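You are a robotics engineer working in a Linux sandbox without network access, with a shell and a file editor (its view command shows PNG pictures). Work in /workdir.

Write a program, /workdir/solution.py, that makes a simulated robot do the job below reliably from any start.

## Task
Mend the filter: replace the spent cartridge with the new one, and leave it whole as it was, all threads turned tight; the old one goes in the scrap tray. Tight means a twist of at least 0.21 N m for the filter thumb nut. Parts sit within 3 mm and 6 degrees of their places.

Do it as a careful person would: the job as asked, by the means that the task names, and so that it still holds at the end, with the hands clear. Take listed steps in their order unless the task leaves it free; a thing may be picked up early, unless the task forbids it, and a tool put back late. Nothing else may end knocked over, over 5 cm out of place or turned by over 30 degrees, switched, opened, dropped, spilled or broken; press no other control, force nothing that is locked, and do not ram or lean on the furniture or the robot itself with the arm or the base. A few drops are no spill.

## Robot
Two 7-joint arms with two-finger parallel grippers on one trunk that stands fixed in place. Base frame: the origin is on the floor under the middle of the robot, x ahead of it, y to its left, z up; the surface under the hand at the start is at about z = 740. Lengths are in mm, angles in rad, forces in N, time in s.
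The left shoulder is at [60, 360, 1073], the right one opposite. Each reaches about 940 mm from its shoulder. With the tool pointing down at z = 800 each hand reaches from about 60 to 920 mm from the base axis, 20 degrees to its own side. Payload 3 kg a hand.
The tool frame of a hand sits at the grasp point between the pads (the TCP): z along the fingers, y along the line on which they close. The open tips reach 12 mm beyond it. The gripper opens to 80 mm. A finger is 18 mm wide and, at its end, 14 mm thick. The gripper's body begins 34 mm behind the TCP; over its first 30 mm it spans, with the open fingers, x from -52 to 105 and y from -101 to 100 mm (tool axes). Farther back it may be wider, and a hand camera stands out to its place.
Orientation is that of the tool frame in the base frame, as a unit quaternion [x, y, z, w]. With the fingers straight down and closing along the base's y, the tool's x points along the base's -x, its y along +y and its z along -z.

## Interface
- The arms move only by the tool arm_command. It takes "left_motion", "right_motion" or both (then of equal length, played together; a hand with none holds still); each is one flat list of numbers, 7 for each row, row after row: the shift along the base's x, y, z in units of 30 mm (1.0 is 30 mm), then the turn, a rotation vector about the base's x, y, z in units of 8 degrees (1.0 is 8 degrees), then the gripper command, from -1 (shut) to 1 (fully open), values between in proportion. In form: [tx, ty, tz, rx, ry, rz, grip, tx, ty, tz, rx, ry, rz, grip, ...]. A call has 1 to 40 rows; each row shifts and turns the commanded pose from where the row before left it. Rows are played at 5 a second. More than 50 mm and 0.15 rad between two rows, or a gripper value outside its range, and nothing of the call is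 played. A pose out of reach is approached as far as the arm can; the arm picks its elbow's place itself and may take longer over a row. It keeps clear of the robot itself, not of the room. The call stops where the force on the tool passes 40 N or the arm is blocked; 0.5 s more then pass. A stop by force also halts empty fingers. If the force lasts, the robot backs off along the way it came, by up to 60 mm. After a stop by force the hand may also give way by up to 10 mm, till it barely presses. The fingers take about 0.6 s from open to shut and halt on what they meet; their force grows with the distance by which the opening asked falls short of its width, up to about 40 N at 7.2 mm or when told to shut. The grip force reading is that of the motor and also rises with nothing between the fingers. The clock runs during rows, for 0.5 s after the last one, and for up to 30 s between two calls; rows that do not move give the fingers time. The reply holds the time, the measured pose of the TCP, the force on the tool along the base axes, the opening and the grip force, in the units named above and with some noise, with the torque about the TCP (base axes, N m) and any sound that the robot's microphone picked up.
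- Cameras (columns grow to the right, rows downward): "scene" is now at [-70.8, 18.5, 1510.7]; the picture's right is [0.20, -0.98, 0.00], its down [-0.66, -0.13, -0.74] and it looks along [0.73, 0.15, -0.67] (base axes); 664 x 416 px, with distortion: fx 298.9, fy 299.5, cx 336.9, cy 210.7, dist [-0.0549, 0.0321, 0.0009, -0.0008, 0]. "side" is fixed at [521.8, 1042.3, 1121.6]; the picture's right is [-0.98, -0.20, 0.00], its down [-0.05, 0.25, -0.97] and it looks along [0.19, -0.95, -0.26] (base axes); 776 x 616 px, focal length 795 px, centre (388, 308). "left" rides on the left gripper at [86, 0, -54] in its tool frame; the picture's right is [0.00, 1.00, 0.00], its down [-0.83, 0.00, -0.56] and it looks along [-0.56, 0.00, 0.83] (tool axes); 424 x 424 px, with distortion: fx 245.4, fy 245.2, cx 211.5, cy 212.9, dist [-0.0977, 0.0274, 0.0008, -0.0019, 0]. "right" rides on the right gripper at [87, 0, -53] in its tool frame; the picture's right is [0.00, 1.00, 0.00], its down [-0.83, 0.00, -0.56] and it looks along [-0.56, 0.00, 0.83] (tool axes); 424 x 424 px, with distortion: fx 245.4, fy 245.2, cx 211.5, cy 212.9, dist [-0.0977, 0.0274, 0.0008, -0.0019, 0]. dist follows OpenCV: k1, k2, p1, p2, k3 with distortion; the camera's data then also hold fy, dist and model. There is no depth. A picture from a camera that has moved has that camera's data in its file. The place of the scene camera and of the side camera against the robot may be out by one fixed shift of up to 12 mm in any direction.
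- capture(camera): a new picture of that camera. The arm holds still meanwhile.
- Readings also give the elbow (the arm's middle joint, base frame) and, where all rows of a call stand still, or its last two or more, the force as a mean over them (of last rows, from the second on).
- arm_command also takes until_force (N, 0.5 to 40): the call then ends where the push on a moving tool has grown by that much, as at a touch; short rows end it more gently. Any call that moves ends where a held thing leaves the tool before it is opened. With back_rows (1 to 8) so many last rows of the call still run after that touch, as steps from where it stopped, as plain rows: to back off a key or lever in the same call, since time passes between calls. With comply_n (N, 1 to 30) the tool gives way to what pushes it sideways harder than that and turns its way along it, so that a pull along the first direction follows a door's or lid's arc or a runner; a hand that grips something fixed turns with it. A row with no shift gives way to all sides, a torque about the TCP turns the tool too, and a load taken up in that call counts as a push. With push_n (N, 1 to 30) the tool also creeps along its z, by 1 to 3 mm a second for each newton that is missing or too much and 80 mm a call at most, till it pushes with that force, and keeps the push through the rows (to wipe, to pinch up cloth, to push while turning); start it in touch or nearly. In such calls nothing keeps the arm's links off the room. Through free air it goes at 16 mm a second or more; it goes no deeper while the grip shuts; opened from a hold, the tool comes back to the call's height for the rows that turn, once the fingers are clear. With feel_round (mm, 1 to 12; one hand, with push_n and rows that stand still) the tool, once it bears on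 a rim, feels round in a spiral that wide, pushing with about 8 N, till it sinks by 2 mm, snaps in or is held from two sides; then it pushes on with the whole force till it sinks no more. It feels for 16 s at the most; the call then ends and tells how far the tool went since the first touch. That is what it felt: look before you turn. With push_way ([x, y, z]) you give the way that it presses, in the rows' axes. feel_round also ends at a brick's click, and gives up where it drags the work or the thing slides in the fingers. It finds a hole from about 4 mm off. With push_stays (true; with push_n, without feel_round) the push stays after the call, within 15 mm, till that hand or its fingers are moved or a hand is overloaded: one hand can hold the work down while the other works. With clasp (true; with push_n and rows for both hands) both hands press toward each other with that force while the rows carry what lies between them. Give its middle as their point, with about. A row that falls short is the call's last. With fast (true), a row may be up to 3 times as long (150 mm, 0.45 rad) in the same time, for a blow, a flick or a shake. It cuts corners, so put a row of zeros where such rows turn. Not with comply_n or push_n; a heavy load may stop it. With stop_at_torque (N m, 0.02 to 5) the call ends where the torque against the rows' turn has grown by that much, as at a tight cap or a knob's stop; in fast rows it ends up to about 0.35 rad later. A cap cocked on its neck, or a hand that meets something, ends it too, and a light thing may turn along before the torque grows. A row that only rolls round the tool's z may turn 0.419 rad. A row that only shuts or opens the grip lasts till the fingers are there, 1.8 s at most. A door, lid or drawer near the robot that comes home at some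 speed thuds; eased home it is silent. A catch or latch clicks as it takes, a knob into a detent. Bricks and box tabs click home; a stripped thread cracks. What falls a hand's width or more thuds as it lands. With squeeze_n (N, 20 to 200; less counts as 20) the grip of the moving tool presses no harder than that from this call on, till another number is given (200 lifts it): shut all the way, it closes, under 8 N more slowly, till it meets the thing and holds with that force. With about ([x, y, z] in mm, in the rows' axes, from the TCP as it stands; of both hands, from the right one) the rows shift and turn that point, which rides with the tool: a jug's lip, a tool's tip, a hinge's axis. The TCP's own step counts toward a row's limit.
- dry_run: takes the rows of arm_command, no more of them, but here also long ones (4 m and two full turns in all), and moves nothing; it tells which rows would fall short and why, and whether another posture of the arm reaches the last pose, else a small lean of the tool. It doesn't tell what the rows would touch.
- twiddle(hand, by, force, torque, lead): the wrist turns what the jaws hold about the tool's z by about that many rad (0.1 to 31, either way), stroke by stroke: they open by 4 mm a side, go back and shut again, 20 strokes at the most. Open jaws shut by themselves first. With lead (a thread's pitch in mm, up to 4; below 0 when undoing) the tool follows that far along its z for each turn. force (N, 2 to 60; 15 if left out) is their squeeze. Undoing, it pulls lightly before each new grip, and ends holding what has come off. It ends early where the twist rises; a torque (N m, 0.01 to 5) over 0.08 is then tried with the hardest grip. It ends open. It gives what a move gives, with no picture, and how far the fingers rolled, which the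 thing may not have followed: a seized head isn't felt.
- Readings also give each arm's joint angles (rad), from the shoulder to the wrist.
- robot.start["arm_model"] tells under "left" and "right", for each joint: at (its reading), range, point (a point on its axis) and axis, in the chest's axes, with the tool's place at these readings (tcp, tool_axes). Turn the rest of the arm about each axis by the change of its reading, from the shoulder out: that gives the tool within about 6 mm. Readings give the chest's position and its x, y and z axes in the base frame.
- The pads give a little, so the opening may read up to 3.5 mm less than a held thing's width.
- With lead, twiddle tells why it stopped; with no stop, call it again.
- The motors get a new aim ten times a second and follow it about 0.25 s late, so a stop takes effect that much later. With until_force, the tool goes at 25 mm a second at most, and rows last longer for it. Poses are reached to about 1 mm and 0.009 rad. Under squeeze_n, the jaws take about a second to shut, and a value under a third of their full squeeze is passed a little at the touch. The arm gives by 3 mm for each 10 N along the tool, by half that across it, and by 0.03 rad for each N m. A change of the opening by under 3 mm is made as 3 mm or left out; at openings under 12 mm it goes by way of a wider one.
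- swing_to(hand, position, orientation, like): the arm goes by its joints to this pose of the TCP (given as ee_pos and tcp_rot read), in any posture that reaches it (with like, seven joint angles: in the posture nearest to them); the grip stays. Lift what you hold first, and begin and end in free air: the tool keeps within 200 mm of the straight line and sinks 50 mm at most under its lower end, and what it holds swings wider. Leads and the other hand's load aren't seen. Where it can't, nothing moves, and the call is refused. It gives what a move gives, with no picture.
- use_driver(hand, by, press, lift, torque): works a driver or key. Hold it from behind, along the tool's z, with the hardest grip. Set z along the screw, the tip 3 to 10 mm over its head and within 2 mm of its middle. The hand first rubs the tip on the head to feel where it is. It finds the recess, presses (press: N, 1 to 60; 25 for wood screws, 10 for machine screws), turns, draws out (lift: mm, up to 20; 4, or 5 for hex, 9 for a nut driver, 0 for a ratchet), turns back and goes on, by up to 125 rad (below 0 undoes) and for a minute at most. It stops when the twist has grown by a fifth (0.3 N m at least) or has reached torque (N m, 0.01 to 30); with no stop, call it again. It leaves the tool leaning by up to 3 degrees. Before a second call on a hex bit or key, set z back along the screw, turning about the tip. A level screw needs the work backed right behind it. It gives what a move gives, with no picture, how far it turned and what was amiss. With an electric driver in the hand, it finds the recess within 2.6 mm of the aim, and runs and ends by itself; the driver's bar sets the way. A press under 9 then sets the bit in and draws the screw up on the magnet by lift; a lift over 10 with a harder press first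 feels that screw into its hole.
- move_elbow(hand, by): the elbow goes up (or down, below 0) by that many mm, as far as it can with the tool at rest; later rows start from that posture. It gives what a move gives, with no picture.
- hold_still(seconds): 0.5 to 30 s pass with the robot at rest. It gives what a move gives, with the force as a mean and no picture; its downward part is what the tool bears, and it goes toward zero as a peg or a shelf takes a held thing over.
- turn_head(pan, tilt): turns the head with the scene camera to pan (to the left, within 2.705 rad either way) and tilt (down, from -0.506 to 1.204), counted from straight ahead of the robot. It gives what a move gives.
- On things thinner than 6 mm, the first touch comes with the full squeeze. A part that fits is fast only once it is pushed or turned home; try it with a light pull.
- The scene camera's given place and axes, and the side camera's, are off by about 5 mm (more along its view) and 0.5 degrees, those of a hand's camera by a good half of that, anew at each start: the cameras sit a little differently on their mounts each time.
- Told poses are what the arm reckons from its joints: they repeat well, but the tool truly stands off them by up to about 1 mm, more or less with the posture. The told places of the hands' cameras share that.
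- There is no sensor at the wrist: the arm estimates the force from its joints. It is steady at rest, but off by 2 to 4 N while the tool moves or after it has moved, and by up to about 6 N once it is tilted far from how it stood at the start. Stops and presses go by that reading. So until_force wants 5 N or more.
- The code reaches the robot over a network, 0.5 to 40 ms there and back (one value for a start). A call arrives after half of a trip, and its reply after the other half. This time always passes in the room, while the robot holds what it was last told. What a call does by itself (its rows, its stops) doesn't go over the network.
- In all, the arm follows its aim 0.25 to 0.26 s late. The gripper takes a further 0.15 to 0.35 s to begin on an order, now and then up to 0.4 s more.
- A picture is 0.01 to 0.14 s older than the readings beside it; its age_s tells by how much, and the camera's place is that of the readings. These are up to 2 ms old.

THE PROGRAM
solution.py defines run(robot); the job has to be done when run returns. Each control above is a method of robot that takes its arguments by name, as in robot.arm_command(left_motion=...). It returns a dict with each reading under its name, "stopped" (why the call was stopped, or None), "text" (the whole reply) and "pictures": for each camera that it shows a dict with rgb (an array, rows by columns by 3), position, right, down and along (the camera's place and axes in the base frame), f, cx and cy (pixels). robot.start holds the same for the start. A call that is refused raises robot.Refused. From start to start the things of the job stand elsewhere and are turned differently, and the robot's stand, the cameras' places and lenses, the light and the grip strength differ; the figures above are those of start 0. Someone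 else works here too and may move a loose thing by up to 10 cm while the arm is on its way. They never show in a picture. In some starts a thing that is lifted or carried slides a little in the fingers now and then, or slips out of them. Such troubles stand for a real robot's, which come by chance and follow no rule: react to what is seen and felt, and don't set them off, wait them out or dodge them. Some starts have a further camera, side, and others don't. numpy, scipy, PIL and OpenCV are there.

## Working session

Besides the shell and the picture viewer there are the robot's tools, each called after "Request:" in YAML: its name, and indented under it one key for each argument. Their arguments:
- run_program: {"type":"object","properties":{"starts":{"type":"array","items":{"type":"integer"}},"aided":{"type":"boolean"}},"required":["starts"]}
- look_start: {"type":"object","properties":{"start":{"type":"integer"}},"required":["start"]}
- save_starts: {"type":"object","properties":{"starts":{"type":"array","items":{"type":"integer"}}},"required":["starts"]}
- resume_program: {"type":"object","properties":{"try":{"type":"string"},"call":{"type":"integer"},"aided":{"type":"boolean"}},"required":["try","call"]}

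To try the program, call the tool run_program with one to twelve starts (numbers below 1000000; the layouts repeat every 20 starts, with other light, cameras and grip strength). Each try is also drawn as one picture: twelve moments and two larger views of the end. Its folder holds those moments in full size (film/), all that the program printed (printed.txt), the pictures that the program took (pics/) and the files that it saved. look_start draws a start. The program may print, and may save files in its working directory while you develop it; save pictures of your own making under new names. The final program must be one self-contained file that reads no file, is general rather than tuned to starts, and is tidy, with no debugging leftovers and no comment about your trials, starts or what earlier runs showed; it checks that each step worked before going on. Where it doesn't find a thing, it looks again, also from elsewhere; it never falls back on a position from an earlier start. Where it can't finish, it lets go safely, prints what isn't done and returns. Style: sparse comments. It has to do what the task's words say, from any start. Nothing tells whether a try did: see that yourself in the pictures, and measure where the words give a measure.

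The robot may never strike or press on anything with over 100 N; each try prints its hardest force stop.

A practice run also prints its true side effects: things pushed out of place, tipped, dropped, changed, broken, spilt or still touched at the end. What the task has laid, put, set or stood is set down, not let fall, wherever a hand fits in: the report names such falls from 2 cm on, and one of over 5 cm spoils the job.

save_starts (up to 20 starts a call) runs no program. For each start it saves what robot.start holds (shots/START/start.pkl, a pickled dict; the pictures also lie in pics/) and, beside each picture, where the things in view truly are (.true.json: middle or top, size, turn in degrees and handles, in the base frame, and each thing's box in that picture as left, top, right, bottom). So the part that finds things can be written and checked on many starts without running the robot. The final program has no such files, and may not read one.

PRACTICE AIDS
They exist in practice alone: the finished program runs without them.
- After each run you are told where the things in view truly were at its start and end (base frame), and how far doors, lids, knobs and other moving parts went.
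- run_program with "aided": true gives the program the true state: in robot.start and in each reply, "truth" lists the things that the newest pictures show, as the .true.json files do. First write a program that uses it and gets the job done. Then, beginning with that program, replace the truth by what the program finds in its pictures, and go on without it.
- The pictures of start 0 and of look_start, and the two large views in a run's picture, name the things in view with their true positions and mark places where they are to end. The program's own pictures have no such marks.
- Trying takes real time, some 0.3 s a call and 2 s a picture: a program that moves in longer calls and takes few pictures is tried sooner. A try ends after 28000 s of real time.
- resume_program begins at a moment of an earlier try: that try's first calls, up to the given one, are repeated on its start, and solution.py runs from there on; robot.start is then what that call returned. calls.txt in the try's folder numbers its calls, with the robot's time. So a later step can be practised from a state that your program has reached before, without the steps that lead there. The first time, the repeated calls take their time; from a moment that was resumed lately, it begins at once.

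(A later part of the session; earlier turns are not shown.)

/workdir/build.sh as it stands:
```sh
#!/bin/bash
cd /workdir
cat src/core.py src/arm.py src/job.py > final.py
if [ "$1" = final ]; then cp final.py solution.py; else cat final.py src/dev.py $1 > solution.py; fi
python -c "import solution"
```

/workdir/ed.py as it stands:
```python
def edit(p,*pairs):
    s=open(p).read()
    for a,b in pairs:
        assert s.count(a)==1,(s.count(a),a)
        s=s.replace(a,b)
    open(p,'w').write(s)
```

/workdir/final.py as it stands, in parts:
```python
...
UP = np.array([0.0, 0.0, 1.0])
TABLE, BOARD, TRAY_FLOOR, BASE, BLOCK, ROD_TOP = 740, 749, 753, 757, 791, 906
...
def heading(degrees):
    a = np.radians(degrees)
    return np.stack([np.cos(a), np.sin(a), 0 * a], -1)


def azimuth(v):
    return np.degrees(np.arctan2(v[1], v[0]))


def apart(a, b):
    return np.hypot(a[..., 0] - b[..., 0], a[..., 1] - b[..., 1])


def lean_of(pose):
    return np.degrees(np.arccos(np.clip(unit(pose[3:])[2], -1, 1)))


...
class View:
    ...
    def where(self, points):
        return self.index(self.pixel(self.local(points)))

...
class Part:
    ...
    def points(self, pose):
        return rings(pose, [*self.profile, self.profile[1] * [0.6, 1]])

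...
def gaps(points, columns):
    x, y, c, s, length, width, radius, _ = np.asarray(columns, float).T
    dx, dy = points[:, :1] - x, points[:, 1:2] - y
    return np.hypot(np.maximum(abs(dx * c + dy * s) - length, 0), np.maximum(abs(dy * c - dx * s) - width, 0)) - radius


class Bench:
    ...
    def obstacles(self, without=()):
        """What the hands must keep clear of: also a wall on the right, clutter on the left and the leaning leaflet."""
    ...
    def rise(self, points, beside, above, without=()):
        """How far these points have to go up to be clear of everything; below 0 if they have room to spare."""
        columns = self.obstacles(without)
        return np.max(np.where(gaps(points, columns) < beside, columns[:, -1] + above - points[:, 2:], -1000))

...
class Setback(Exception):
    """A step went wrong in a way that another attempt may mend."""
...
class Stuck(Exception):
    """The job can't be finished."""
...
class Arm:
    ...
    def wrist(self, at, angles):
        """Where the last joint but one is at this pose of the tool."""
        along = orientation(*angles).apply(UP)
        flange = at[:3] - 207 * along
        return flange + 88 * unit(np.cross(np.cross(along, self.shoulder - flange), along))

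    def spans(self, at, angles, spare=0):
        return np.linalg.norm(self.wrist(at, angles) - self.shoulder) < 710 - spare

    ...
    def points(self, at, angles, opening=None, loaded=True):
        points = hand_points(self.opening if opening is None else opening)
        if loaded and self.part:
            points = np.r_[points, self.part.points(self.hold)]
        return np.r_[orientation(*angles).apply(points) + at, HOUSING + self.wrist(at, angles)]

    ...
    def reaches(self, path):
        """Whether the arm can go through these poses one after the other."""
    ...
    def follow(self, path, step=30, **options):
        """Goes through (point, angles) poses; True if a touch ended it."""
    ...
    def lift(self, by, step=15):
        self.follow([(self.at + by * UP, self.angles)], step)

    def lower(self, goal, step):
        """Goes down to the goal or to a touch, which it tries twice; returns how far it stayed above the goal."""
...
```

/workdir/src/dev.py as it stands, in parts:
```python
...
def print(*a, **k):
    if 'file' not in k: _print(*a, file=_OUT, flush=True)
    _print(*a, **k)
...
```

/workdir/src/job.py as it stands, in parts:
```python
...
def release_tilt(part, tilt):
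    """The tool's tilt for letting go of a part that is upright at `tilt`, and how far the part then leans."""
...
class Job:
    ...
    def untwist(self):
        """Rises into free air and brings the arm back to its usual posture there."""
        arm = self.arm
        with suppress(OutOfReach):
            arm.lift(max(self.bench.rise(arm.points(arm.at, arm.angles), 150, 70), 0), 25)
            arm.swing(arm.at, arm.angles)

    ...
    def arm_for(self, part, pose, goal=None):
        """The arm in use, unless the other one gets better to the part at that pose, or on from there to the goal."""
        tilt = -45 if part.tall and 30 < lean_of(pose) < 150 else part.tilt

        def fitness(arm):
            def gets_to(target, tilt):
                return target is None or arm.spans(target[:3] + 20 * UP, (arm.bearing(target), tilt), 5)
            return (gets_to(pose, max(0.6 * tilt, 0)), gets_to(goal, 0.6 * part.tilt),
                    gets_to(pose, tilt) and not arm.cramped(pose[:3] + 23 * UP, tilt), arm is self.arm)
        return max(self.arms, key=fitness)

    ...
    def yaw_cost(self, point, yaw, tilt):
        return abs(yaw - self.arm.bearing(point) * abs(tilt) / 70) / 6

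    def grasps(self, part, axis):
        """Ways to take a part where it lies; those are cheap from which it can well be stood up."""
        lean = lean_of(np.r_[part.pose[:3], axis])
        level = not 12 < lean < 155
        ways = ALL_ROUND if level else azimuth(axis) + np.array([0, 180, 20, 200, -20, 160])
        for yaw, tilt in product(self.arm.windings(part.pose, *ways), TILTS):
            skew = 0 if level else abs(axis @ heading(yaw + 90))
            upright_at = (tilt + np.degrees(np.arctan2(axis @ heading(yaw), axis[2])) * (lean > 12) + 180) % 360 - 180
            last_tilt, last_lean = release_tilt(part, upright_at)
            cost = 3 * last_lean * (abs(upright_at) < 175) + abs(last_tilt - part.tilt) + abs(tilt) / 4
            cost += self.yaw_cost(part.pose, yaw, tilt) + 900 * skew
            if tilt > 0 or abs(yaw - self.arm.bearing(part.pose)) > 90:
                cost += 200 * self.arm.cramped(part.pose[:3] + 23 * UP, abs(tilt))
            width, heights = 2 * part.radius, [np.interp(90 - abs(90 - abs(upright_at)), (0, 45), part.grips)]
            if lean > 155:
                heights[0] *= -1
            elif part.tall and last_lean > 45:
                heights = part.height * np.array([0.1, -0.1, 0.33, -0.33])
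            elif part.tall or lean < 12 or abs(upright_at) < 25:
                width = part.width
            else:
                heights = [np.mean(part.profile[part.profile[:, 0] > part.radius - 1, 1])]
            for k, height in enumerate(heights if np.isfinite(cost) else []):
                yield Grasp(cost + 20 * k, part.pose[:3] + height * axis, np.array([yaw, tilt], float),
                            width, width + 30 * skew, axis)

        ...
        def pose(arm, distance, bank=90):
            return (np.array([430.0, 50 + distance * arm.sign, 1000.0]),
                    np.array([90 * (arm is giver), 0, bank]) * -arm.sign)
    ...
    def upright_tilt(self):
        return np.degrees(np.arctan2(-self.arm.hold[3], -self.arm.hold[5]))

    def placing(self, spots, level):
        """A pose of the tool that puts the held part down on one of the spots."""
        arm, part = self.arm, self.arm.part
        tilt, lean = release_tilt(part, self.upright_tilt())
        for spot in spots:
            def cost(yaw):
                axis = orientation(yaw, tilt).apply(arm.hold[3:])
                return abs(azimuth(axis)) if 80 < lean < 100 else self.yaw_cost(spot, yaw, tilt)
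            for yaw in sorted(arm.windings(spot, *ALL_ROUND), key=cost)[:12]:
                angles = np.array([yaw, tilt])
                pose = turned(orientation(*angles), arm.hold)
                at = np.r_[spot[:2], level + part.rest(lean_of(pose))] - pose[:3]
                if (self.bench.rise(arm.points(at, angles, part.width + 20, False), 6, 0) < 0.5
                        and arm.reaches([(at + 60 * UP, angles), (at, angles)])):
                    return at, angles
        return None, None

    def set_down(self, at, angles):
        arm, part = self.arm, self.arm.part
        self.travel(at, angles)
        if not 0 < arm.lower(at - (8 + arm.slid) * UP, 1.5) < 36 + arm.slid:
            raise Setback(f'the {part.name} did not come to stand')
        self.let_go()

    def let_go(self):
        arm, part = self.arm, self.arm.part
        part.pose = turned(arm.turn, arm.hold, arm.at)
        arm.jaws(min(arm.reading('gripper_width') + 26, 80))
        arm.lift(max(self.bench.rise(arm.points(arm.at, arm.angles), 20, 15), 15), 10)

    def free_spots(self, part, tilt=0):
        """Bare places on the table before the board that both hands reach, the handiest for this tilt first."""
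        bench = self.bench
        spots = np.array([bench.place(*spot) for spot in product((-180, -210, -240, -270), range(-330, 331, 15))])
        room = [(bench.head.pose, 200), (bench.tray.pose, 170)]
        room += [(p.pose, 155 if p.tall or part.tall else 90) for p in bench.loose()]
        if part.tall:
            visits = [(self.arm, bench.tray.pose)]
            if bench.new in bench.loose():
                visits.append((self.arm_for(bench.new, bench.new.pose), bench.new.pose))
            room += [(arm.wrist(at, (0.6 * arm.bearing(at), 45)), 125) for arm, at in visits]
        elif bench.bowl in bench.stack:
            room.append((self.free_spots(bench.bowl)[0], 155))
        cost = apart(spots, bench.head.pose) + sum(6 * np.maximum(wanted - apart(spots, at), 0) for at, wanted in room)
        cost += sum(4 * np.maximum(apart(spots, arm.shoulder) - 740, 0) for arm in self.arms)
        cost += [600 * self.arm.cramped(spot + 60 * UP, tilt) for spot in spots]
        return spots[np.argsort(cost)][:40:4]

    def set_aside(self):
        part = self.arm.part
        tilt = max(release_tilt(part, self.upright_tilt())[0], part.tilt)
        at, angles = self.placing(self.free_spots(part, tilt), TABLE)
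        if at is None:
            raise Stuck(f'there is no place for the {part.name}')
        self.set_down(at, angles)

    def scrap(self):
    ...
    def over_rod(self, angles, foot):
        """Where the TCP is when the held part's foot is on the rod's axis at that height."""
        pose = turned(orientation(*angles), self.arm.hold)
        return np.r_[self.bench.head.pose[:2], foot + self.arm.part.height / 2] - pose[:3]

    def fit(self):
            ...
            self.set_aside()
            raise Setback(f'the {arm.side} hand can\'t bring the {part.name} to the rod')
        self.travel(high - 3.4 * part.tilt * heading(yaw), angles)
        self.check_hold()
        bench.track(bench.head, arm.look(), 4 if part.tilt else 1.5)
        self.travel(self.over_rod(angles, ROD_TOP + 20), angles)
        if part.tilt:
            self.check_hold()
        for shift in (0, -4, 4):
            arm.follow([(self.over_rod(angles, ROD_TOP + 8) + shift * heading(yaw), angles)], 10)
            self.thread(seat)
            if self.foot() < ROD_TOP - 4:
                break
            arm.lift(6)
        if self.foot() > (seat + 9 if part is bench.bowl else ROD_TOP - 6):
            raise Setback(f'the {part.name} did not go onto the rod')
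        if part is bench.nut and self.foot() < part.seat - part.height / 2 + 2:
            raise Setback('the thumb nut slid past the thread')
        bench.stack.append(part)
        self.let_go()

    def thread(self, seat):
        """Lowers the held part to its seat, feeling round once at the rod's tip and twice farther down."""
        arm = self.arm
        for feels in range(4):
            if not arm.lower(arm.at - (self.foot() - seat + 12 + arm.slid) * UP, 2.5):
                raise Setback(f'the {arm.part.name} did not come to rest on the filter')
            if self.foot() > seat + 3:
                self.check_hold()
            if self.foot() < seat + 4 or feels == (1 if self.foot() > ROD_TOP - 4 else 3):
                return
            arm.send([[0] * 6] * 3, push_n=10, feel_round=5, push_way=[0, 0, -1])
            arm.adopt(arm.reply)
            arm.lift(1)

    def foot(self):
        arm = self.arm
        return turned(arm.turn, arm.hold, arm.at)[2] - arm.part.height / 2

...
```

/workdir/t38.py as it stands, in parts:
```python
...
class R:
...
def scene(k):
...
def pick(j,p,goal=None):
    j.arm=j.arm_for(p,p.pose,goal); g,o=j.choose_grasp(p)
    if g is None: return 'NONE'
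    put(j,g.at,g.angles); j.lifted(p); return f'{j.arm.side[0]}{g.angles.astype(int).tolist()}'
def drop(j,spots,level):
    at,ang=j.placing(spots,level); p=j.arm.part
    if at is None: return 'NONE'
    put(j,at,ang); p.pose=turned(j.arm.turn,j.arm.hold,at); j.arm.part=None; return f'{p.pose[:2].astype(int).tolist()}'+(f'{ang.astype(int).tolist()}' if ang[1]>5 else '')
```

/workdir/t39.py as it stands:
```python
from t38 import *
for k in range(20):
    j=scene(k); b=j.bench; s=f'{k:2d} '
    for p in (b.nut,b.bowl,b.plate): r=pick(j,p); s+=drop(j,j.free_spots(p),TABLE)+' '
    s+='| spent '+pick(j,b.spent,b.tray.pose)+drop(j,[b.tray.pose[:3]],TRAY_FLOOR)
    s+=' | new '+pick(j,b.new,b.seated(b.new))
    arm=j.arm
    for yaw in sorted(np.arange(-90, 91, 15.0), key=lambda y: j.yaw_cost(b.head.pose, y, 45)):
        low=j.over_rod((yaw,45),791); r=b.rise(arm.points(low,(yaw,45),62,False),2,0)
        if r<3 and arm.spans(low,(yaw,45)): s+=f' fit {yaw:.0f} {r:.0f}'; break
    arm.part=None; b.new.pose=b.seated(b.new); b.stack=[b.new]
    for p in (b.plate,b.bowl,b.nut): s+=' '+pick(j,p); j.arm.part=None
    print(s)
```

```bash
cd /workdir; python - <<'E'
from ed import edit
edit('src/job.py',
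("cost += 200 * self.arm.cramped","cost += 600 * self.arm.cramped"),
("""        for shift in (0, -4, 4):
            arm.follow([(self.over_rod(angles, ROD_TOP + 8) + shift * heading(yaw), angles)], 10)
            self.thread(seat)
            if self.foot() < ROD_TOP - 4:
                break
            arm.lift(6)
        if self.foot() > (seat + 9 if part is bench.bowl else ROD_TOP - 6):
            raise Setback(f'the {part.name} did not go onto the rod')
""","""        for shift in (0, -4, 4):
            arm.follow([(self.over_rod(angles, min(self.foot(), ROD_TOP + 8)) + shift * heading(yaw), angles)], 10)
            if self.thread(seat):
                break
            arm.lift(6)
        else:
            raise Setback(f'the {part.name} did not go onto the rod')
"""),
("""        \"\"\"Lowers the held part to its seat, feeling round once at the rod's tip and twice farther down.\"\"\"
        arm = self.arm
""","""        \"\"\"Lowers the held part to its seat, feeling round where it catches; True if it got past the rod's tip.\"\"\"
        arm = self.arm
        past = seat + 9 if arm.part is self.bench.bowl else ROD_TOP - 6
"""),
("""feels == (1 if self.foot() > ROD_TOP - 4 else 3):
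                return
""","""feels >= (3 if self.foot() < past else 1):
                return self.foot() < past
"""))
E
./build.sh; python t39.py | sed -n 10p; python t40.py | head -1
```

```text
 9 [374, 1] [421, 155] [429, -280] | spent r[15, 45][591, 160][30, 45] | new r[14, 20] r[0, 0] r[0, 0] r[0, 0]
{'thumb nut': [83, 3, 3, 11], 'bowl': [95, 0, 0, 5], 'pressure plate': [86, 2, 2, 10], 'spent cartridge': [93, 2, 0, 5], 'new cartridge': [91, 0, 0, 9]}
```

Request:
run_program:
  starts: [106,109,12,14,16,18]
  aided: true

```text
start 106: the program ran to its end; ended at 920 s after 360 calls; force stops 0; side effects: none; picture: runs/031_start106/film.png
truly, at the start (base frame, mm): filter head middle [716.0, -9.0, 828.0], turned -84.0 degrees; new cartridge middle [554.0, -253.0, 786.0], turned 62.0 degrees; pressure plate middle [716.0, -9.0, 874.0], turned -84.0 degrees; filter bowl middle [716.0, -9.0, 840.0], turned -84.0 degrees; filter thumb nut middle [716.0, -9.0, 896.0], turned -84.0 degrees; spent cartridge middle [716.0, -9.0, 828.0], turned -84.0 degrees; scrap top [643.0, 174.0, 753.0], turned -91.0 degrees; scrap tray middle [643.0, 174.0, 764.0], turned -91.0 degrees; filter parts board middle [679.0, -27.0, 744.0], turned -91.0 degrees
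truly, at the end (base frame, mm): filter head middle [716.0, -9.0, 828.0], turned -84.0 degrees; new cartridge middle [716.0, -10.0, 828.0], turned 77.0 degrees; pressure plate middle [717.0, -9.0, 874.0], turned -84.0 degrees; filter bowl middle [716.0, -10.0, 840.0], turned -84.0 degrees; filter thumb nut middle [716.0, -9.0, 896.0], turned -64.0 degrees; spent cartridge middle [618.0, 193.0, 790.0], turned -84.0 degrees; scrap top [642.0, 174.0, 753.0], turned -91.0 degrees
The filter has its new cartridge and is tight; the spent one is in the scrap tray.
cpu 42 pics 83

start 109: the program ran to its end; ended at 553 s after 562 calls; force stops 0; side effects: wf cartridge is still touched; picture: runs/031_start109/film.png
truly, at the start (base frame, mm): filter head middle [676.0, -33.0, 828.0], turned -81.0 degrees; new cartridge middle [475.0, -125.0, 760.0], turned 104.0 degrees; pressure plate middle [676.0, -33.0, 874.0], turned -81.0 degrees; filter bowl middle [676.0, -33.0, 840.0], turned -81.0 degrees; filter thumb nut middle [676.0, -33.0, 896.0], turned -81.0 degrees; spent cartridge middle [676.0, -33.0, 828.0], turned -81.0 degrees; scrap top [592.0, 160.0, 753.0], turned -85.0 degrees; scrap tray middle [592.0, 160.0, 764.0], turned -85.0 degrees; filter parts board middle [649.0, -36.0, 744.0], turned -85.0 degrees; water filter leaflet middle [922.0, 203.0, 873.0], turned -92.0 degrees
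truly, at the end (base frame, mm): filter head middle [675.0, -33.0, 828.0], turned -81.0 degrees; new cartridge middle [355.0, 268.0, 760.0], turned 75.0 degrees; pressure plate middle [434.0, -283.0, 748.0], turned -81.0 degrees; filter bowl middle [427.0, 153.0, 789.0], turned -81.0 degrees; filter thumb nut middle [378.0, -1.0, 748.0], turned -136.0 degrees; spent cartridge middle [595.0, 155.0, 790.0], turned -66.0 degrees; scrap top [591.0, 160.0, 753.0], turned -85.0 degrees; scrap tray middle [591.0, 160.0, 764.0], turned -85.0 degrees; filter parts board middle [649.0, -35.0, 744.0], turned -85.0 degrees
Stopped, because there is no place for the new cartridge. Not done: fit the new cartridge; fit the pressure plate; fit the bowl; screw the thumb nut tight; see that the spent cartridge is still in the tray
While clearing the hand: there is no place for the new cartridge
While clearing the hand: there is no place for the new cartridge
cpu 23 pics 45

start 12: the program ran to its end; ended at 923 s after 374 calls; force stops 0; side effects: none; picture: runs/031_start12/film.png
truly, at the start (base frame, mm): filter head middle [655.0, -69.0, 828.0], turned -108.0 degrees; new cartridge middle [524.0, -135.0, 786.0], turned 43.0 degrees; pressure plate middle [655.0, -69.0, 874.0], turned -108.0 degrees; filter bowl middle [655.0, -69.0, 840.0], turned -108.0 degrees; filter thumb nut middle [655.0, -69.0, 896.0], turned -108.0 degrees; spent cartridge middle [655.0, -69.0, 828.0], turned -108.0 degrees; scrap top [607.0, 117.0, 753.0], turned -93.0 degrees; water filter leaflet middle [902.0, 154.0, 873.0], turned -90.0 degrees; scrap tray middle [607.0, 117.0, 764.0], turned -93.0 degrees; filter parts board middle [635.0, -85.0, 744.0], turned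 -93.0 degrees
truly, at the end (base frame, mm): filter head middle [653.0, -70.0, 828.0], turned -108.0 degrees; new cartridge middle [654.0, -70.0, 828.0], turned 44.0 degrees; pressure plate middle [653.0, -70.0, 874.0], turned -107.0 degrees; filter bowl middle [654.0, -70.0, 840.0], turned -108.0 degrees; filter thumb nut middle [653.0, -70.0, 896.0], turned -93.0 degrees; spent cartridge middle [605.0, 117.0, 790.0], turned -78.0 degrees; scrap top [606.0, 117.0, 753.0], turned -93.0 degrees
The filter has its new cartridge and is tight; the spent one is in the scrap tray.
cpu 40 pics 86

start 14: the program ran to its end; ended at 897 s after 372 calls; force stops 0; side effects: none; picture: runs/031_start14/film.png
truly, at the start (base frame, mm): filter head middle [606.0, -15.0, 828.0], turned -82.0 degrees; new cartridge middle [601.0, -238.0, 786.0], turned -61.0 degrees; pressure plate middle [606.0, -15.0, 874.0], turned -82.0 degrees; filter bowl middle [606.0, -15.0, 840.0], turned -82.0 degrees; filter thumb nut middle [606.0, -15.0, 896.0], turned -82.0 degrees; spent cartridge middle [606.0, -15.0, 828.0], turned -82.0 degrees; scrap top [604.0, 203.0, 753.0], turned -90.0 degrees; scrap tray middle [604.0, 203.0, 764.0], turned -90.0 degrees; label middle [558.0, 635.0, 815.0], turned -90.0 degrees
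truly, at the end (base frame, mm): filter head middle [606.0, -15.0, 828.0], turned -82.0 degrees; new cartridge middle [606.0, -16.0, 828.0], turned -46.0 degrees; pressure plate middle [606.0, -16.0, 874.0], turned -81.0 degrees; filter bowl middle [606.0, -16.0, 840.0], turned -82.0 degrees; filter thumb nut middle [606.0, -15.0, 896.0], turned -111.0 degrees; spent cartridge middle [585.0, 224.0, 790.0], turned -52.0 degrees; scrap top [604.0, 203.0, 753.0], turned -90.0 degrees
The filter has its new cartridge and is tight; the spent one is in the scrap tray.
cpu 41 pics 84

start 16: the program ran to its end; ended at 899 s after 354 calls; force stops 0; side effects: none; picture: runs/031_start16/film.png
truly, at the start (base frame, mm): filter head middle [690.0, -85.0, 828.0], turned -78.0 degrees; new cartridge middle [577.0, -273.0, 786.0], turned -99.0 degrees; pressure plate middle [690.0, -85.0, 874.0], turned -78.0 degrees; filter bowl middle [690.0, -85.0, 840.0], turned -78.0 degrees; filter thumb nut middle [690.0, -85.0, 896.0], turned -78.0 degrees; spent cartridge middle [690.0, -85.0, 828.0], turned -78.0 degrees; scrap top [639.0, 140.0, 753.0], turned -87.0 degrees; scrap tray middle [639.0, 140.0, 764.0], turned -87.0 degrees
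truly, at the end (base frame, mm): filter head middle [688.0, -84.0, 828.0], turned -78.0 degrees; new cartridge middle [689.0, -85.0, 828.0], turned -99.0 degrees; pressure plate middle [688.0, -84.0, 874.0], turned -78.0 degrees; filter bowl middle [688.0, -85.0, 840.0], turned -78.0 degrees; filter thumb nut middle [688.0, -84.0, 896.0], turned -58.0 degrees; spent cartridge middle [657.0, 166.0, 790.0], turned -63.0 degrees; scrap top [638.0, 142.0, 753.0], turned -87.0 degrees
The filter has its new cartridge and is tight; the spent one is in the scrap tray.
cpu 43 pics 85

start 18: the program ran to its end; ended at 911 s after 376 calls; force stops 0; side effects: none; picture: runs/031_start18/film.png
truly, at the start (base frame, mm): filter head middle [653.0, 4.0, 828.0], turned -88.0 degrees; new cartridge middle [599.0, -251.0, 786.0], turned 34.0 degrees; pressure plate middle [653.0, 4.0, 874.0], turned -88.0 degrees; filter bowl middle [653.0, 4.0, 840.0], turned -88.0 degrees; filter thumb nut middle [653.0, 4.0, 896.0], turned -88.0 degrees; spent cartridge middle [653.0, 4.0, 828.0], turned -88.0 degrees; scrap top [581.0, 176.0, 753.0], turned -84.0 degrees; filter parts board middle [642.0, -18.0, 744.0], turned -84.0 degrees; scrap tray middle [581.0, 176.0, 764.0], turned -84.0 degrees
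truly, at the end (base frame, mm): filter head middle [651.0, 1.0, 828.0], turned -88.0 degrees; new cartridge middle [652.0, 2.0, 828.0], turned 49.0 degrees; pressure plate middle [652.0, 1.0, 874.0], turned -88.0 degrees; filter bowl middle [651.0, 1.0, 840.0], turned -86.0 degrees; filter thumb nut middle [651.0, 1.0, 896.0], turned -43.0 degrees; spent cartridge middle [594.0, 198.0, 790.0], turned -59.0 degrees; scrap top [579.0, 173.0, 753.0], turned -84.0 degrees
Setback: the thumb nut slipped out
The filter has its new cartridge and is tight; the spent one is in the scrap tray.
cpu 49 pics 88
```

```bash
cd /workdir; grep -v ELBOW runs/031_start109/dev.txt | sed -n 24,200p | cut -c1-170 | uniq -f 2 | head -60
```

```text
[   388] placing   [596.  154.7 817.9] [30.  44.9]
[   408] lower   above 7.5 z 817.4 F [ 0.3 -6.6  3.2]
[   428] weigh   0.80 lean 0
[   428] examine #27 True spent cartridge [596.6 155.6 790.5] lean 0 az 0 err [1.6 0.6 0.5] true tilt 0
[   440] weigh   0.80 lean 90
[   440] examine #30 True new cartridge [ 474.6 -124.3  761. ] lean 90 az 14 err [-0.4  0.7  1. ] true tilt 90
[   445] choose_grasp   right [ 481.9 -122.5  761. ] [13.8 20. ] open 68
[   454] placing   [362.4 265.3 761.4] [-15.   19.9]
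[   475] lower   above 8.0 z 761.4 F [-1.7 -2.9 -0.1]
[   514] calibrate left [-1.2 -1.2 -4.1] [-0.02, -0.02, 0.0] filter head [674.6 -34.1 749. ] lean 90 az 99 err [ -0.4  -1.1 -79. ] true tilt 0
[   522] weigh   0.80 lean 90
[   522] examine #42 True new cartridge [354.3 267.3 761. ] lean 90 az 165 err [-0.7 -0.7  1. ] true tilt 90
[   528] choose_grasp   left [347.  269.3 761. ] [-15.2  10. ] open 68
[   540]   dry: left hand would fall short: row 3, 4, 5, 6 (row 3: joint 3, 6 at its end (1 is at the shoulder); short by 35.0
[   540]   dry: left hand would fall short: row 4, 5, 6, 7 (row 4: joint 3, 6 at its end (1 is at the shoulder); short by 73.0
[   540]   dry: left hand would fall short: row 3, 4, 5, 6 (row 3: joint 3, 6 at its end (1 is at the shoulder); short by 23.0
[   540]   dry: left hand would fall short: row 3, 4, 5 (row 3: joint 3, 6 at its end (1 is at the shoulder); short by 75.0 mm
[   540]   dry: left hand would fall short: row 3, 4, 5, 6, 7 (row 3: joint 3, 6 at its end (1 is at the shoulder); short by 1
[   540]   dry: left hand would fall short: row 3, 4, 5 (row 3: joint 3, 6 at its end (1 is at the shoulder); short by 62.0 mm
[   540]   dry: left hand would fall short: row 4, 5, 6, 7, 8 (row 4: joint 3, 6 at its end (1 is at the shoulder); short by 5
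[   540]   dry: left hand would fall short: row 2, 3, 4 (row 2: joint 3, 6 at its end (1 is at the shoulder); short by 14.0 mm
[   540]   dry: left hand would fall short: row 3, 4 (row 3: joint 3, 6, 7 at its end (1 is at the shoulder); short by 140.0 m
[   540]   dry: left hand would fall short: row 3, 4 (row 3: joint 6, 7 at its end (1 is at the shoulder); short by 140.0 mm a
[   540]   dry: left hand would fall short: row 1, 2, 3 (row 1: joint 3 at its end (1 is at the shoulder); short by 84.0 mm an
[   540]   dry: left hand would fall short: row 3, 4, 5, 6 (row 3: joint 3, 6 at its end (1 is at the shoulder); short by 42.0
[   540]   dry: left hand would fall short: row 3, 4, 5, 6, 7 (row 3: joint 3, 6 at its end (1 is at the shoulder); short by 6
[   540]   dry: left hand would fall short: row 3, 4, 5, 6 (row 3: joint 3, 6 at its end (1 is at the shoulder); short by 31.0
[   540]   dry: left hand would fall short: row 3, 4, 5 (row 3: joint 3, 6 at its end (1 is at the shoulder); short by 86.0 mm
[   540]   dry: left hand would fall short: row 3, 4, 5, 6, 7 (row 3: joint 3, 6 at its end (1 is at the shoulder); short by 1
[   540]   dry: left hand would fall short: row 3, 4, 5, 6, 7 (row 3: joint 3, 6 at its end (1 is at the shoulder); short by 2
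[   540]   dry: left hand would fall short: row 3, 4, 5 (row 3: joint 3, 6 at its end (1 is at the shoulder); short by 74.0 mm
[   540]   dry: left hand would fall short: row 4, 5, 6, 7, 8 (row 4: joint 3, 6 at its end (1 is at the shoulder); short by 6
[   540]   dry: left hand would fall short: row 2, 3, 4 (row 2: joint 3, 6 at its end (1 is at the shoulder); short by 24.0 mm
[   540]   dry: left hand would fall short: row 2, 3, 4 (row 2: joint 3, 6, 7 at its end (1 is at the shoulder); short by 12.0
[   540]   dry: left hand would fall short: row 1, 2, 3, 4 (row 1: joint 3 at its end (1 is at the shoulder); short by 25.0 mm
[   540]   dry: left hand would fall short: row 1, 2, 3 (row 1: joint 3 at its end (1 is at the shoulder); short by 94.0 mm an
[   540]   dry: left hand would fall short: row 3, 4, 5, 6 (row 3: joint 3, 6 at its end (1 is at the shoulder); short by 50.0
[   540]   dry: left hand would fall short: row 3, 4, 5, 6, 7 (row 3: joint 3, 6 at its end (1 is at the shoulder); short by 1
[   540]   dry: left hand would fall short: row 3, 4, 5, 6 (row 3: joint 3, 6 at its end (1 is at the shoulder); short by 38.0
[   540]   dry: left hand would fall short: row 3, 4, 5 (row 3: joint 3, 6 at its end (1 is at the shoulder); short by 100.0 m
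[   540]   dry: left hand would fall short: row 3, 4, 5, 6, 7 (row 3: joint 3, 6 at its end (1 is at the shoulder); short by 2
[   540]   dry: left hand would fall short: row 3, 4, 5 (row 3: joint 3, 6 at its end (1 is at the shoulder); short by 89.0 mm
[   540]   dry: left hand would fall short: row 4, 5, 6, 7, 8 (row 4: joint 3, 6 at its end (1 is at the shoulder); short by 7
[   540]   dry: left hand would fall short: row 2, 3, 4 (row 2: joint 3, 6 at its end (1 is at the shoulder); short by 34.0 mm
[   540]   dry: left hand would fall short: row 2, 3, 4 (row 2: joint 6, 7 at its end (1 is at the shoulder); short by 31.0 mm
[   540]   dry: left hand would fall short: row 1, 2, 3, 4 (row 1: joint 3 at its end (1 is at the shoulder); short by 31.0 mm
[   540]   dry: left hand would fall short: row 1, 2, 3 (row 1: joint 3 at its end (1 is at the shoulder); short by 105.0 mm a
[   540]   dry: left hand would fall short: row 3, 4, 5, 6 (row 3: joint 3, 6 at its end (1 is at the shoulder); short by 54.0
[   540]   dry: left hand would fall short: row 3, 4, 5, 6, 7 (row 3: joint 3, 6 at its end (1 is at the shoulder); short by 1
[   540]   dry: left hand would fall short: row 3, 4, 5, 6 (row 3: joint 3, 6 at its end (1 is at the shoulder); short by 44.0
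[   540]   dry: left hand would fall short: row 3, 4, 5 (row 3: joint 3, 6 at its end (1 is at the shoulder); short by 105.0 m
[   540]   dry: left hand would fall short: row 3, 4, 5, 6, 7 (row 3: joint 3, 6 at its end (1 is at the shoulder); short by 2
[   540]   dry: left hand would fall short: row 3, 4, 5, 6, 7 (row 3: joint 3, 6 at its end (1 is at the shoulder); short by 3
[   540]   dry: left hand would fall short: row 3, 4, 5 (row 3: joint 3, 6 at its end (1 is at the shoulder); short by 94.0 mm
[   540]   dry: left hand would fall short: row 3, 4, 5, 6, 7, 8 (row 3: joint 3, 6 at its end (1 is at the shoulder); short b
[   540]   dry: left hand would fall short: row 2, 3, 4 (row 2: joint 3, 6, 7 at its end (1 is at the shoulder); short by 43.0
[   540]   dry: left hand would fall short: row 2, 3, 4 (row 2: joint 6, 7 at its end (1 is at the shoulder); short by 41.0 mm
[   540]   dry: left hand would fall short: row 1, 2, 3, 4 (row 1: joint 3 at its end (1 is at the shoulder); short by 34.0 mm
[   540]   dry: left hand would fall short: row 1, 2, 3 (row 1: joint 3 at its end (1 is at the shoulder); short by 111.0 mm a
[   540]   dry: left hand would fall short: row 3, 4, 5, 6 (row 3: joint 3, 6 at its end (1 is at the shoulder); short by 32.0
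```

```bash
cd /workdir; for k in 18 16; do echo == $k; grep -v "height_on\|weigh\|check_hold" runs/031_start$k/dev.txt | cut -c1-175 ; done
```

```text
== 18
[    29] calibrate left [ 3.1  1.  -1.7] [0.16, -0.07, 0.2] filter head [653.4   3.6 749. ] lean 90 az 92 err [  0.4  -0.4 -79. ] true tilt 0
[    37] examine_rod #11 True thumb nut [653.4   3.7 896. ] lean 0 az 0 err [ 0.4 -0.3  0. ] true tilt 0 head [653.4   3.7]
[   184]   stop: twiddle it has come off its thread and is still held [652.9, 4.1, 916.5] [-1.0, 0.4, -1.7] []
[   231] placing   [ 472.5 -130.3  754.5] [0.  0.6]
[   232]   stop: arm_command stopped in row 27 (left hand): the held thing left the tool; the commanded pose is now the measured one [514.1, -99.2, 782.7] [0.2, 1.7, -1.1] []
Setback: the thumb nut slipped out
[   252] examine #14 True thumb nut [532.  -84.9 757. ] lean 0 az 0 err [-0.  -0.9  0. ] true tilt 0
[   273] lower   above 8.8 z 900.8 F [-0.9 -0.1  0.4]
[   276] examine_rod #17 True bowl [653.6   4.  839.5] lean 0 az 0 err [-0.4 -0.  -0.5] true tilt 0 head [653.6   4. ]
[   276] choose_grasp   left [653.6   4.  876. ] [0. 0.] open 80
[   282] placing   [454.3  48.8 824.7] [ 0. -0.]
[   298] lower   above 7.9 z 824.6 F [-1.2  0.8  0.3]
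[   309] examine_rod #21 True pressure plate [653.6   3.9 874. ] lean 0 az 0 err [ 0.6 -0.1  0. ] true tilt 0 head [653.6   3.9]
[   309] choose_grasp   left [653.6   3.9 886. ] [0. 0.] open 50
[   314] placing   [ 441.2 -118.3  759.9] [0. 0.]
[   329] lower   above 8.2 z 760.1 F [0.6 0.7 0.9]
[   341] examine_rod #25 True spent cartridge [653.4   3.8 828.5] lean 0 az 0 err [ 0.4 -0.2  0.5] true tilt 0 head [653.4   3.8]
[   341] choose_grasp   left [653.4   3.8 856.4] [-15.  45.] open 68
[   349]   dry: left hand would fall short: row 1, 2 (row 1: joint 6 at its end (1 is at the shoulder); short by 23.0 mm and 0
[   349]   dry: left hand would fall short: row 2 (row 2: joint 6 at its end (1 is at the shoulder); short by 10.0 mm and 0.0 
[   349]   dry: left hand would fall short: row 2 (row 2: joint 6 at its end (1 is at the shoulder); short by 61.0 mm and 0.0 
[   349] placing   [584.8 173.2 818.5] [15.  45.1]
[   368] lower   above 8.1 z 818.6 F [-1.7 -1.6  0.5]
[   372] ELBOW left [ 138.   99. 1253.] [ 207.  164. 1289.]
[   378] ELBOW left [   2.  178. 1338.] [  65.  266. 1386.]
[   387] SWING left ([328.7, 340.0, 1150.6], [2.334, 1.182, -2.585, 2.606, 0.511, 1.648, -0.539])
[   415] calibrate right [ 1.9  1.3 -4.7] [-0.36, 0.01, 0.12] filter head [653.4   5.1 749. ] lean 90 az 92 err [  0.4   1.1 -79. ] true tilt 0
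[   429] examine #38 True spent cartridge [595.8 202.3 790.5] lean 0 az 0 err [-0.2  1.3  0.5] true tilt 0
[   452] examine #41 True new cartridge [ 598.8 -251.4  786.5] lean 0 az 0 err [-0.2 -0.4  0.5] true tilt 0
[   455] choose_grasp   left [ 598.8 -251.4  810. ] [-30.  45.] open 68
[   492] lower   above 11.5 z 851.6 F [-1.2 -1.4  2.5]
[   494] ELBOW left [ 210.  146. 1269.] [ 209.  148. 1272.]
[   505] examine_rod #50 True new cartridge [653.6   4.1 828.5] lean 0 az 0 err [ 0.6 -0.9  0.5] true tilt 0 head [653.6   4.1]
[   515] examine #53 True pressure plate [ 440.8 -118.4  748. ] lean 0 az 0 err [-0.2 -0.4  0. ] true tilt 0
[   515] choose_grasp   left [ 440.8 -118.4  760. ] [0. 0.] open 50
[   537] lower   above 50.7 z 925.3 F [0.2 0.7 0.8]
[   537]   stop: arm_command stopped in row 3 (left hand): it sank and bears again, or is held from two sides; the commanded pose is now the measured one [653.8, 3.6, 887.6] [
[   546] lower   above 12.7 z 887.3 F [-1.1  0.6  0.8]
[   556] examine_rod #61 True pressure plate [653.7   4.2 874. ] lean 0 az 0 err [-0.3  0.2  0. ] true tilt 0 head [653.7   4.2]
[   569] examine #64 True bowl [457.3  48.6 788.5] lean 0 az 0 err [ 1.3 -0.4 -0.5] true tilt 0
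[   569] choose_grasp   left [457.3  48.6 825. ] [0. 0.] open 80
[   600] lower   above 12.0 z 875.7 F [-0.6  0.2  0.6]
[   622] lower   above 8.8 z 900.8 F [-1.1  1.3  1. ]
[   624] examine_rod #71 True bowl [653.5   4.1 839.5] lean 0 az 0 err [ 0.5 -0.9 -0.5] true tilt 0 head [653.5   4.1]
[   636] examine #74 True thumb nut [532.3 -84.6 757. ] lean 0 az 0 err [-0.7 -0.6  0. ] true tilt 0
[   636] choose_grasp   left [532.3 -84.6 763.5] [0. 0.] open 54
[   636] ELBOW left [ 293.  243. 1270.] [ 279.  228. 1277.]
[   655] lower   above 20.3 z 918.8 F [-0.3 -1.4  0.4]
[   655]   stop: arm_command stopped in row 3 (left hand): it sank and bears again, or is held from two sides; the commanded pose is now the measured one [651.6, 0.7, 909.7] [
[   668] lower   above 11.2 z 909.8 F [0.1 1.1 0.3]
[   678] examine_rod #82 True thumb nut [651.8   0.9 904. ] lean 0 az 0 err [-0.2 -0.1  0. ] true tilt 0 head [651.8   0.9]
[   810]   stop: twiddle the twist at the wrist rose to the torque asked for [651.0, 1.0, 901.6] [-0.2, 0.0, 0.7] []
[   855] examine_rod #85 True thumb nut [651.8   0.6 896. ] lean 0 az 0 err [ 0.8 -0.4  0. ] true tilt 0 head [651.8   0.6]
[   872] pull_tight True [-0.03, -0.05, -0.02, -0.05, 0.08, 0.19, 0.07, 0.14, 0.58, 0.5, 0.55, 0.59, 0.5, 0.48]
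[   898] examine #88 True spent cartridge [594.  198.8 790.5] lean 0 az 0 err [-0.   0.8  0.5] true tilt 0
The filter has its new cartridge and is tight; the spent one is in the scrap tray.
[   907] ELBOW right [ -54. -433. 1370.] [ -53. -433. 1371.]
[   909] ELBOW right [-111. -457. 1333.] [-111. -457. 1334.]
cpu 49 pics 88
== 16
[    39] calibrate left [-2.4 -0.2 -0.9] [0.26, 0.21, -0.02] filter head [690.2 -84.8 749. ] lean 90 az 102 err [  0.2   0.2 -79. ] true tilt 0
[    48] examine_rod #11 True thumb nut [690.1 -84.9 896. ] lean 0 az 0 err [0.1 0.1 0. ] true tilt 0 head [690.1 -84.9]
[   194]   stop: twiddle it has come off its thread and is still held [689.6, -85.2, 914.9] [0.7, -0.1, -0.5] []
[   241] placing   [ 486.2 -147.6  754.5] [ 0.  -0.3]
[   255] lower   above 7.8 z 754.3 F [ 0.3  0.4 -0.2]
[   276] lower   above 8.3 z 900.3 F [ 1.1 -1.4  0.5]
[   278] examine_rod #14 True bowl [690.2 -84.9 839.5] lean 0 az 0 err [ 0.2  0.1 -0.5] true tilt 0 head [690.2 -84.9]
[   278] choose_grasp   left [690.2 -84.9 876. ] [0. 0.] open 80
[   285] placing   [508.4  18.7 824.8] [ 0.  -0.1]
[   301] lower   above 8.0 z 824.8 F [0.2 1.2 0.1]
[   313] examine_rod #18 True pressure plate [690.  -84.9 874. ] lean 0 az 0 err [0.  0.1 0. ] true tilt 0 head [690.  -84.9]
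[   313] choose_grasp   left [690.  -84.9 886. ] [0. 0.] open 50
[   319] placing   [ 430.1 -225.4  759.9] [0.  0.1]
[   334] lower   above 8.3 z 760.2 F [ 0.8 -1.  -0.2]
[   347] examine_rod #22 True spent cartridge [690.1 -84.8 828.5] lean 0 az 0 err [0.1 0.2 0.5] true tilt 0 head [690.1 -84.8]
[   347] choose_grasp   left [690.1 -84.8 856.4] [-30.  45.] open 68
[   354] placing   [639.8 133.4 818.2] [-15.  45.]
[   366] placing   [642.6 141.2 818.2] [-15.  45.]
[   376] lower   above 8.4 z 818.6 F [-2.6  1.5  1.4]
[   379] ELBOW left [ 154.   90. 1231.] [ 234.  198. 1297.]
[   387] SWING left ([330.7, 338.8, 1150.2], [2.169, 1.279, -2.517, 2.592, 0.611, 1.733, -0.654])
[   428] calibrate right [3.6 0.2 1. ] [-0.26, -0.21, -0.1] filter head [690.  -85.3 749. ] lean 90 az 102 err [  0.   -0.3 -79. ] true tilt 0
[   442] examine #36 True spent cartridge [658.9 165.2 790.5] lean 0 az 0 err [-0.1  0.2  0.5] true tilt 0
[   464] examine #39 True new cartridge [ 576.8 -272.4  786.5] lean 0 az 0 err [-0.2  0.6  0.5] true tilt 0
[   468] choose_grasp   left [ 576.8 -272.4  810. ] [-30.  45.] open 68
[   502] lower   above 12.1 z 851.7 F [-2.8  0.2  0.2]
[   513] examine_rod #48 True new cartridge [690.  -84.6 828.5] lean 0 az 0 err [-1.   1.4  0.5] true tilt 0 head [690.  -84.6]
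[   522] ELBOW left [ 274.  187. 1250.] [ 235.  161. 1264.]
[   524] examine #51 True pressure plate [ 427.7 -225.3  748. ] lean 0 az 0 err [-1.3  0.7  0. ] true tilt 0
[   524] choose_grasp   left [ 427.7 -225.3  760. ] [0. 0.] open 50
[   551] lower   above 26.2 z 900.3 F [ 0.3 -0.9  0. ]
[   551]   stop: arm_command stopped in row 3 (left hand): it sank and bears again, or is held from two sides; the commanded pose is now the measured one [687.2, -83.9, 885.9]
[   560] lower   above 11.8 z 885.9 F [ 0.5 -0.7  0.2]
[   570] examine_rod #59 True pressure plate [688.5 -83.7 874. ] lean 0 az 0 err [0.5 0.3 0. ] true tilt 0 head [688.5 -83.7]
[   581] examine #62 True bowl [507.8  18.7 788.5] lean 0 az 0 err [ 0.8  0.7 -0.5] true tilt 0
[   581] choose_grasp   left [507.8  18.7 825. ] [0. 0.] open 80
[   613] lower   above 11.8 z 875.7 F [ 0.5 -0.6 -0.2]
[   635] lower   above 8.3 z 900.3 F [ 0.5 -0.3  0.7]
[   637] examine_rod #69 True bowl [688.5 -83.7 839.5] lean 0 az 0 err [-0.5  1.3 -0.5] true tilt 0 head [688.5 -83.7]
[   649] examine #72 True thumb nut [ 486.4 -147.9  748. ] lean 0 az 0 err [0.4 0.1 0. ] true tilt 0
[   649] choose_grasp   left [ 486.4 -147.9  754.5] [0. 0.] open 54
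[   672] lower   above 11.2 z 909.3 F [1.9 0.3 1.2]
[   683] examine_rod #79 True thumb nut [688.7 -84.2 904. ] lean 0 az 0 err [0.7 0.8 0. ] true tilt 0 head [688.7 -84.2]
[   816]   stop: twiddle the twist at the wrist rose to the torque asked for [687.5, -83.5, 904.3] [0.6, -0.5, -0.9] []
[   860] examine_rod #82 True thumb nut [688.4 -83.6 896. ] lean 0 az 0 err [0.4 0.4 0. ] true tilt 0 head [688.4 -83.6]
[   880] pull_tight True [0.12, 0.03, 0.13, 0.0, 0.09, 0.09, 0.05, 0.05, 0.43, 0.41, 0.34, 0.3, 0.15, 0.29, 0.35, 0.55]
[   894] examine #85 True spent cartridge [656.8 166.8 790.5] lean 0 az 0 err [-0.2  0.8  0.5] true tilt 0
The filter has its new cartridge and is tight; the spent one is in the scrap tray.
cpu 43 pics 85
```

```bash
cd /workdir; cat > t52.py <<'E'
from t38 import *
j=scene(9); b=j.bench
for p in (b.nut,b.bowl,b.plate): pick(j,p); drop(j,j.free_spots(p),TABLE)
pick(j,b.spent); drop(j,[b.tray.pose[:3]],TRAY_FLOOR)
p=b.new; arm=j.arm
for g in sorted((g for ax in (p.pose[3:],-p.pose[3:]) for g in j.grasps(p,ax)),key=lambda g:g.cost)[:60]:
    if g.angles[1]<-30 and g.cost<500:
        P=arm.points(g.at,g.angles,68); cols=b.obstacles([p]); R=np.where(gaps(P,cols)<4,cols[:,-1]+2-P[:,2:],-1000); i,c=np.unravel_index(R.argmax(),R.shape)
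        print(round(g.cost),g.angles,arm.spans(g.at,g.angles),round(R.max(),1),P[i],i,len(P),cols[c][[0,1,6,7]])
E
python t52.py
```

```text
12 [ 14. -45.] True 23.9 [670.2 -37.9 884.1] 679 1243 [676. -33.   4. 906.]
19 [ 14. -50.] True 48.3 [671.1 -37.7 859.7] 680 1243 [676. -33.   4. 906.]
322 [ 34. -45.] True 28.0 [672.4 -36.5 880. ] 777 1243 [676. -33.   4. 906.]
323 [ -6. -45.] True -3.2 [ 492.1 -152.9  745.2] 436 1243 [653.8 -89.8   0.  740. ]
327 [ 34. -50.] True 52.8 [672.9 -36.2 855.2] 778 1243 [676. -33.   4. 906.]
330 [ -6. -50.] True 0.6 [ 556.3 -227.   750.4] 0 1243 [649. -35.   0. 749.]
359 [ 14. -35.] True -3.0 [ 491.  -156.1  745. ] 436 1243 [653.8 -89.8   0.  740. ]
359 [ 14. -35.] True -3.0 [ 476.4 -159.7  745. ] 436 1243 [653.8 -89.8   0.  740. ]
372 [ 14. -45.] True -3.2 [ 473.9 -160.3  745.2] 436 1243 [653.8 -89.8   0.  740. ]
```

```bash
cd /workdir; python - <<'E'
from ed import edit
edit('src/arm.py',
("return np.linalg.norm(self.wrist(at, angles) - self.shoulder) < 710 - spare","return 260 < np.linalg.norm(self.wrist(at, angles) - self.shoulder) < 710 - spare"))
edit('src/job.py',
("""            cost = 3 * last_lean * (abs(upright_at) < 175) + abs(last_tilt - part.tilt) + abs(tilt) / 4
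            cost += self.yaw_cost(part.pose, yaw, tilt) + 900 * skew
""","""            cost = 3 * last_lean * (abs(upright_at) < 175) + abs(last_tilt - part.tilt * (last_lean < 45))
            cost += abs(tilt) / 4 + self.yaw_cost(part.pose, yaw, tilt) + 600 * skew
"""),
("""        tilt = -45 if part.tall and 30 < lean_of(pose) < 150 else part.tilt
""","""        tilt = -45 if part.tall and 30 < lean_of(pose) < 150 else part.tilt
        if goal is not None and apart(pose, goal) < 60 and part is self.bench.spent:
            tilt = 0
"""),
("""    def placing(self, spots, level):
        \"\"\"A pose of the tool that puts the held part down on one of the spots.\"\"\"
""","""    def placing(self, spots, level, handy=False):
        \"\"\"A pose of the tool that puts the held part down on one of the spots; if handy, so that it can be stood up.\"\"\"
"""),
("""                if (self.bench.rise(arm.points(at, angles, part.width + 20, False), 6, 0) < 0.5
                        and arm.reaches([(at + 60 * UP, angles), (at, angles)])):
                    return at, angles
""","""                poses = [(at, angles)]
                if handy and 80 < lean < 100:
                    poses.append((at + pose[:3] + part.grips[1] * pose[3:] + 4 * UP, (azimuth(pose[3:]), -45)))
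                if all(arm.spans(*p) and self.bench.rise(arm.points(*p, part.width + 20, False), 6 + 9 * k, 0) < 0.5
                       for k, p in enumerate(poses)) and arm.reaches([(at + 60 * UP, angles), (at, angles)]):
                    return at, angles
"""),
("""        cost += sum(4 * np.maximum(apart(spots, arm.shoulder) - 740, 0) for arm in self.arms)
""","""        cost += sum(4 * np.maximum(abs(apart(spots, arm.shoulder) - 560) - 180, 0) for arm in self.arms)
"""),
("""        part = self.arm.part
        tilt = max(release_tilt(part, self.upright_tilt())[0], part.tilt)
        at, angles = self.placing(self.free_spots(part, tilt), TABLE)
        if at is None:
            raise Stuck(f'there is no place for the {part.name}')
        self.set_down(at, angles)
""","""        \"\"\"Puts the held part on a free spot, or else where the hand is.\"\"\"
        arm, part = self.arm, self.arm.part
        tilt, lean = release_tilt(part, self.upright_tilt())
        spots = self.free_spots(part, max(tilt, part.tilt * (lean < 45)))
        for attempt in range(3):
            at, angles = self.placing(spots, TABLE, handy=attempt == 0)
            if at is not None:
                return self.set_down(at, angles)
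            if attempt == 1:
                self.untwist()
        arm.lower(np.r_[arm.at[:2], TABLE], 2.5)
        self.let_go()
        raise Setback(f'there was no free place for the {part.name}')
"""))
E
./build.sh; python t39.py; python t40.py | head -1; awk 'length>120' final.py
```

```text
 0 [498, -11] [513, 155] [476, -104] | spent l[-15, 45][639, 322][0, 45] | new l[-30, 45] fit -15 -0 l[0, 0] l[0, 0] l[0, 0]
 1 [410, -17] [473, 131] [378, -106] | spent l[-15, 45][614, 239][-15, 45] | new l[-30, 45] fit -15 -5 l[0, 0] l[0, 0] l[0, 0]
 2 [445, -71] [448, 123] [443, -161] | spent l[-15, 45][590, 231][-15, 45] | new l[-30, 45] fit -15 -7 l[0, 0] l[0, 0] l[0, 0]
 3 [432, -4] [470, 158] [397, -92] | spent l[-15, 45][644, 245][0, 45] | new l[-30, 45] fit -15 -6 l[0, 0] l[0, 0] l[0, 0]
 4 [469, 9] [430, 172] [473, -80] | spent l[-15, 45][595, 292][0, 45] | new l[-30, 45] fit -15 -2 l[0, 0] l[0, 0] l[0, 0]
 5 [463, 1] [544, 142] [470, -88] | spent l[-15, 45][675, 261][0, 45] | new l[-30, 45] fit -15 -2 l[0, 0] l[0, 0] l[0, 0]
 6 [473, 156] [500, -8] [408, -141] | spent l[-15, 45][643, 174][-15, 45] | new l[-30, 45] fit -15 -7 l[0, 0] l[0, 0] l[0, 0]
 7 [423, -66] [444, 127] [414, -156] | spent l[-15, 45][619, 174][-15, 45] | new l[-30, 45] fit -15 -7 l[0, 0] l[0, 0] l[0, 0]
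 8 [498, -65] [476, 101] [493, -155] | spent l[-15, 45][653, 232][-15, 45] | new l[-30, 45] fit -15 -5 l[0, 0] l[0, 0] l[0, 0]
 9 [374, 1] [421, 155] [464, 9] | spent r[15, 45][591, 160][30, 45] | new r[-6, -45] fit 15 -5 r[0, 0] r[0, 0] r[0, 0]
10 [474, -72] [470, 95] [464, 248] | spent l[-15, 45][664, 237][0, 45] | new l[-30, 45] fit -15 -7 l[0, 0] l[0, 0] l[0, 0]
11 [550, -27] [527, 152] [547, -117] | spent l[-15, 45][700, 257][0, 45] | new l[-30, 45] fit -15 -2 l[0, 0] l[0, 0] l[0, 0]
12 [459, 14] [445, -270] [434, 105] | spent l[-30, 45][607, 117][-15, 45] | new l[-30, 45] fit -30 -7 l[0, 0] l[0, 0] l[0, 0]
13 [558, -13] [564, 150] [469, 19] | spent l[-15, 45][708, 286][0, 45] | new l[-30, 45] fit -15 -1 l[0, 0] l[0, 0] l[0, 0]
14 [465, -162] [435, 92] [405, -72] | spent l[-15, 45][604, 203][-15, 45] | new l[-30, 45] fit -15 -7 l[0, 0] l[0, 0] l[0, 0]
15 [456, -104] [459, 60] [455, -194] | spent l[-15, 45][602, 153][-15, 45] | new l[-30, 45] fit -15 -7 l[0, 0] l[0, 0] l[0, 0]
16 [484, -143] [505, 22] [428, -221] | spent l[-30, 45][639, 140][-15, 45] | new l[-30, 45] fit -30 -0 l[0, 0] l[0, 0] l[0, 0]
17 [405, 33] [502, 163] [400, -56] | spent l[-15, 45][649, 311][0, 45] | new l[-30, 45] fit -15 -1 l[0, 0] l[0, 0] l[0, 0]
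18 [472, -126] [455, 37] [379, -105] | spent l[-15, 45][581, 176][-15, 45] | new l[-30, 45] fit -15 -7 l[0, 0] l[0, 0] l[0, 0]
19 [474, -18] [432, 144] [480, -107] | spent l[-15, 45][596, 236][-15, 45] | new l[-30, 45] fit -15 -6 l[0, 0] l[0, 0] l[0, 0]
{'thumb nut': [83, 3, 3, 11], 'bowl': [95, 0, 0, 5], 'pressure plate': [86, 2, 2, 10], 'spent cartridge': [93, 2, 0, 5], 'new cartridge': [91, 0, 0, 9]}
```

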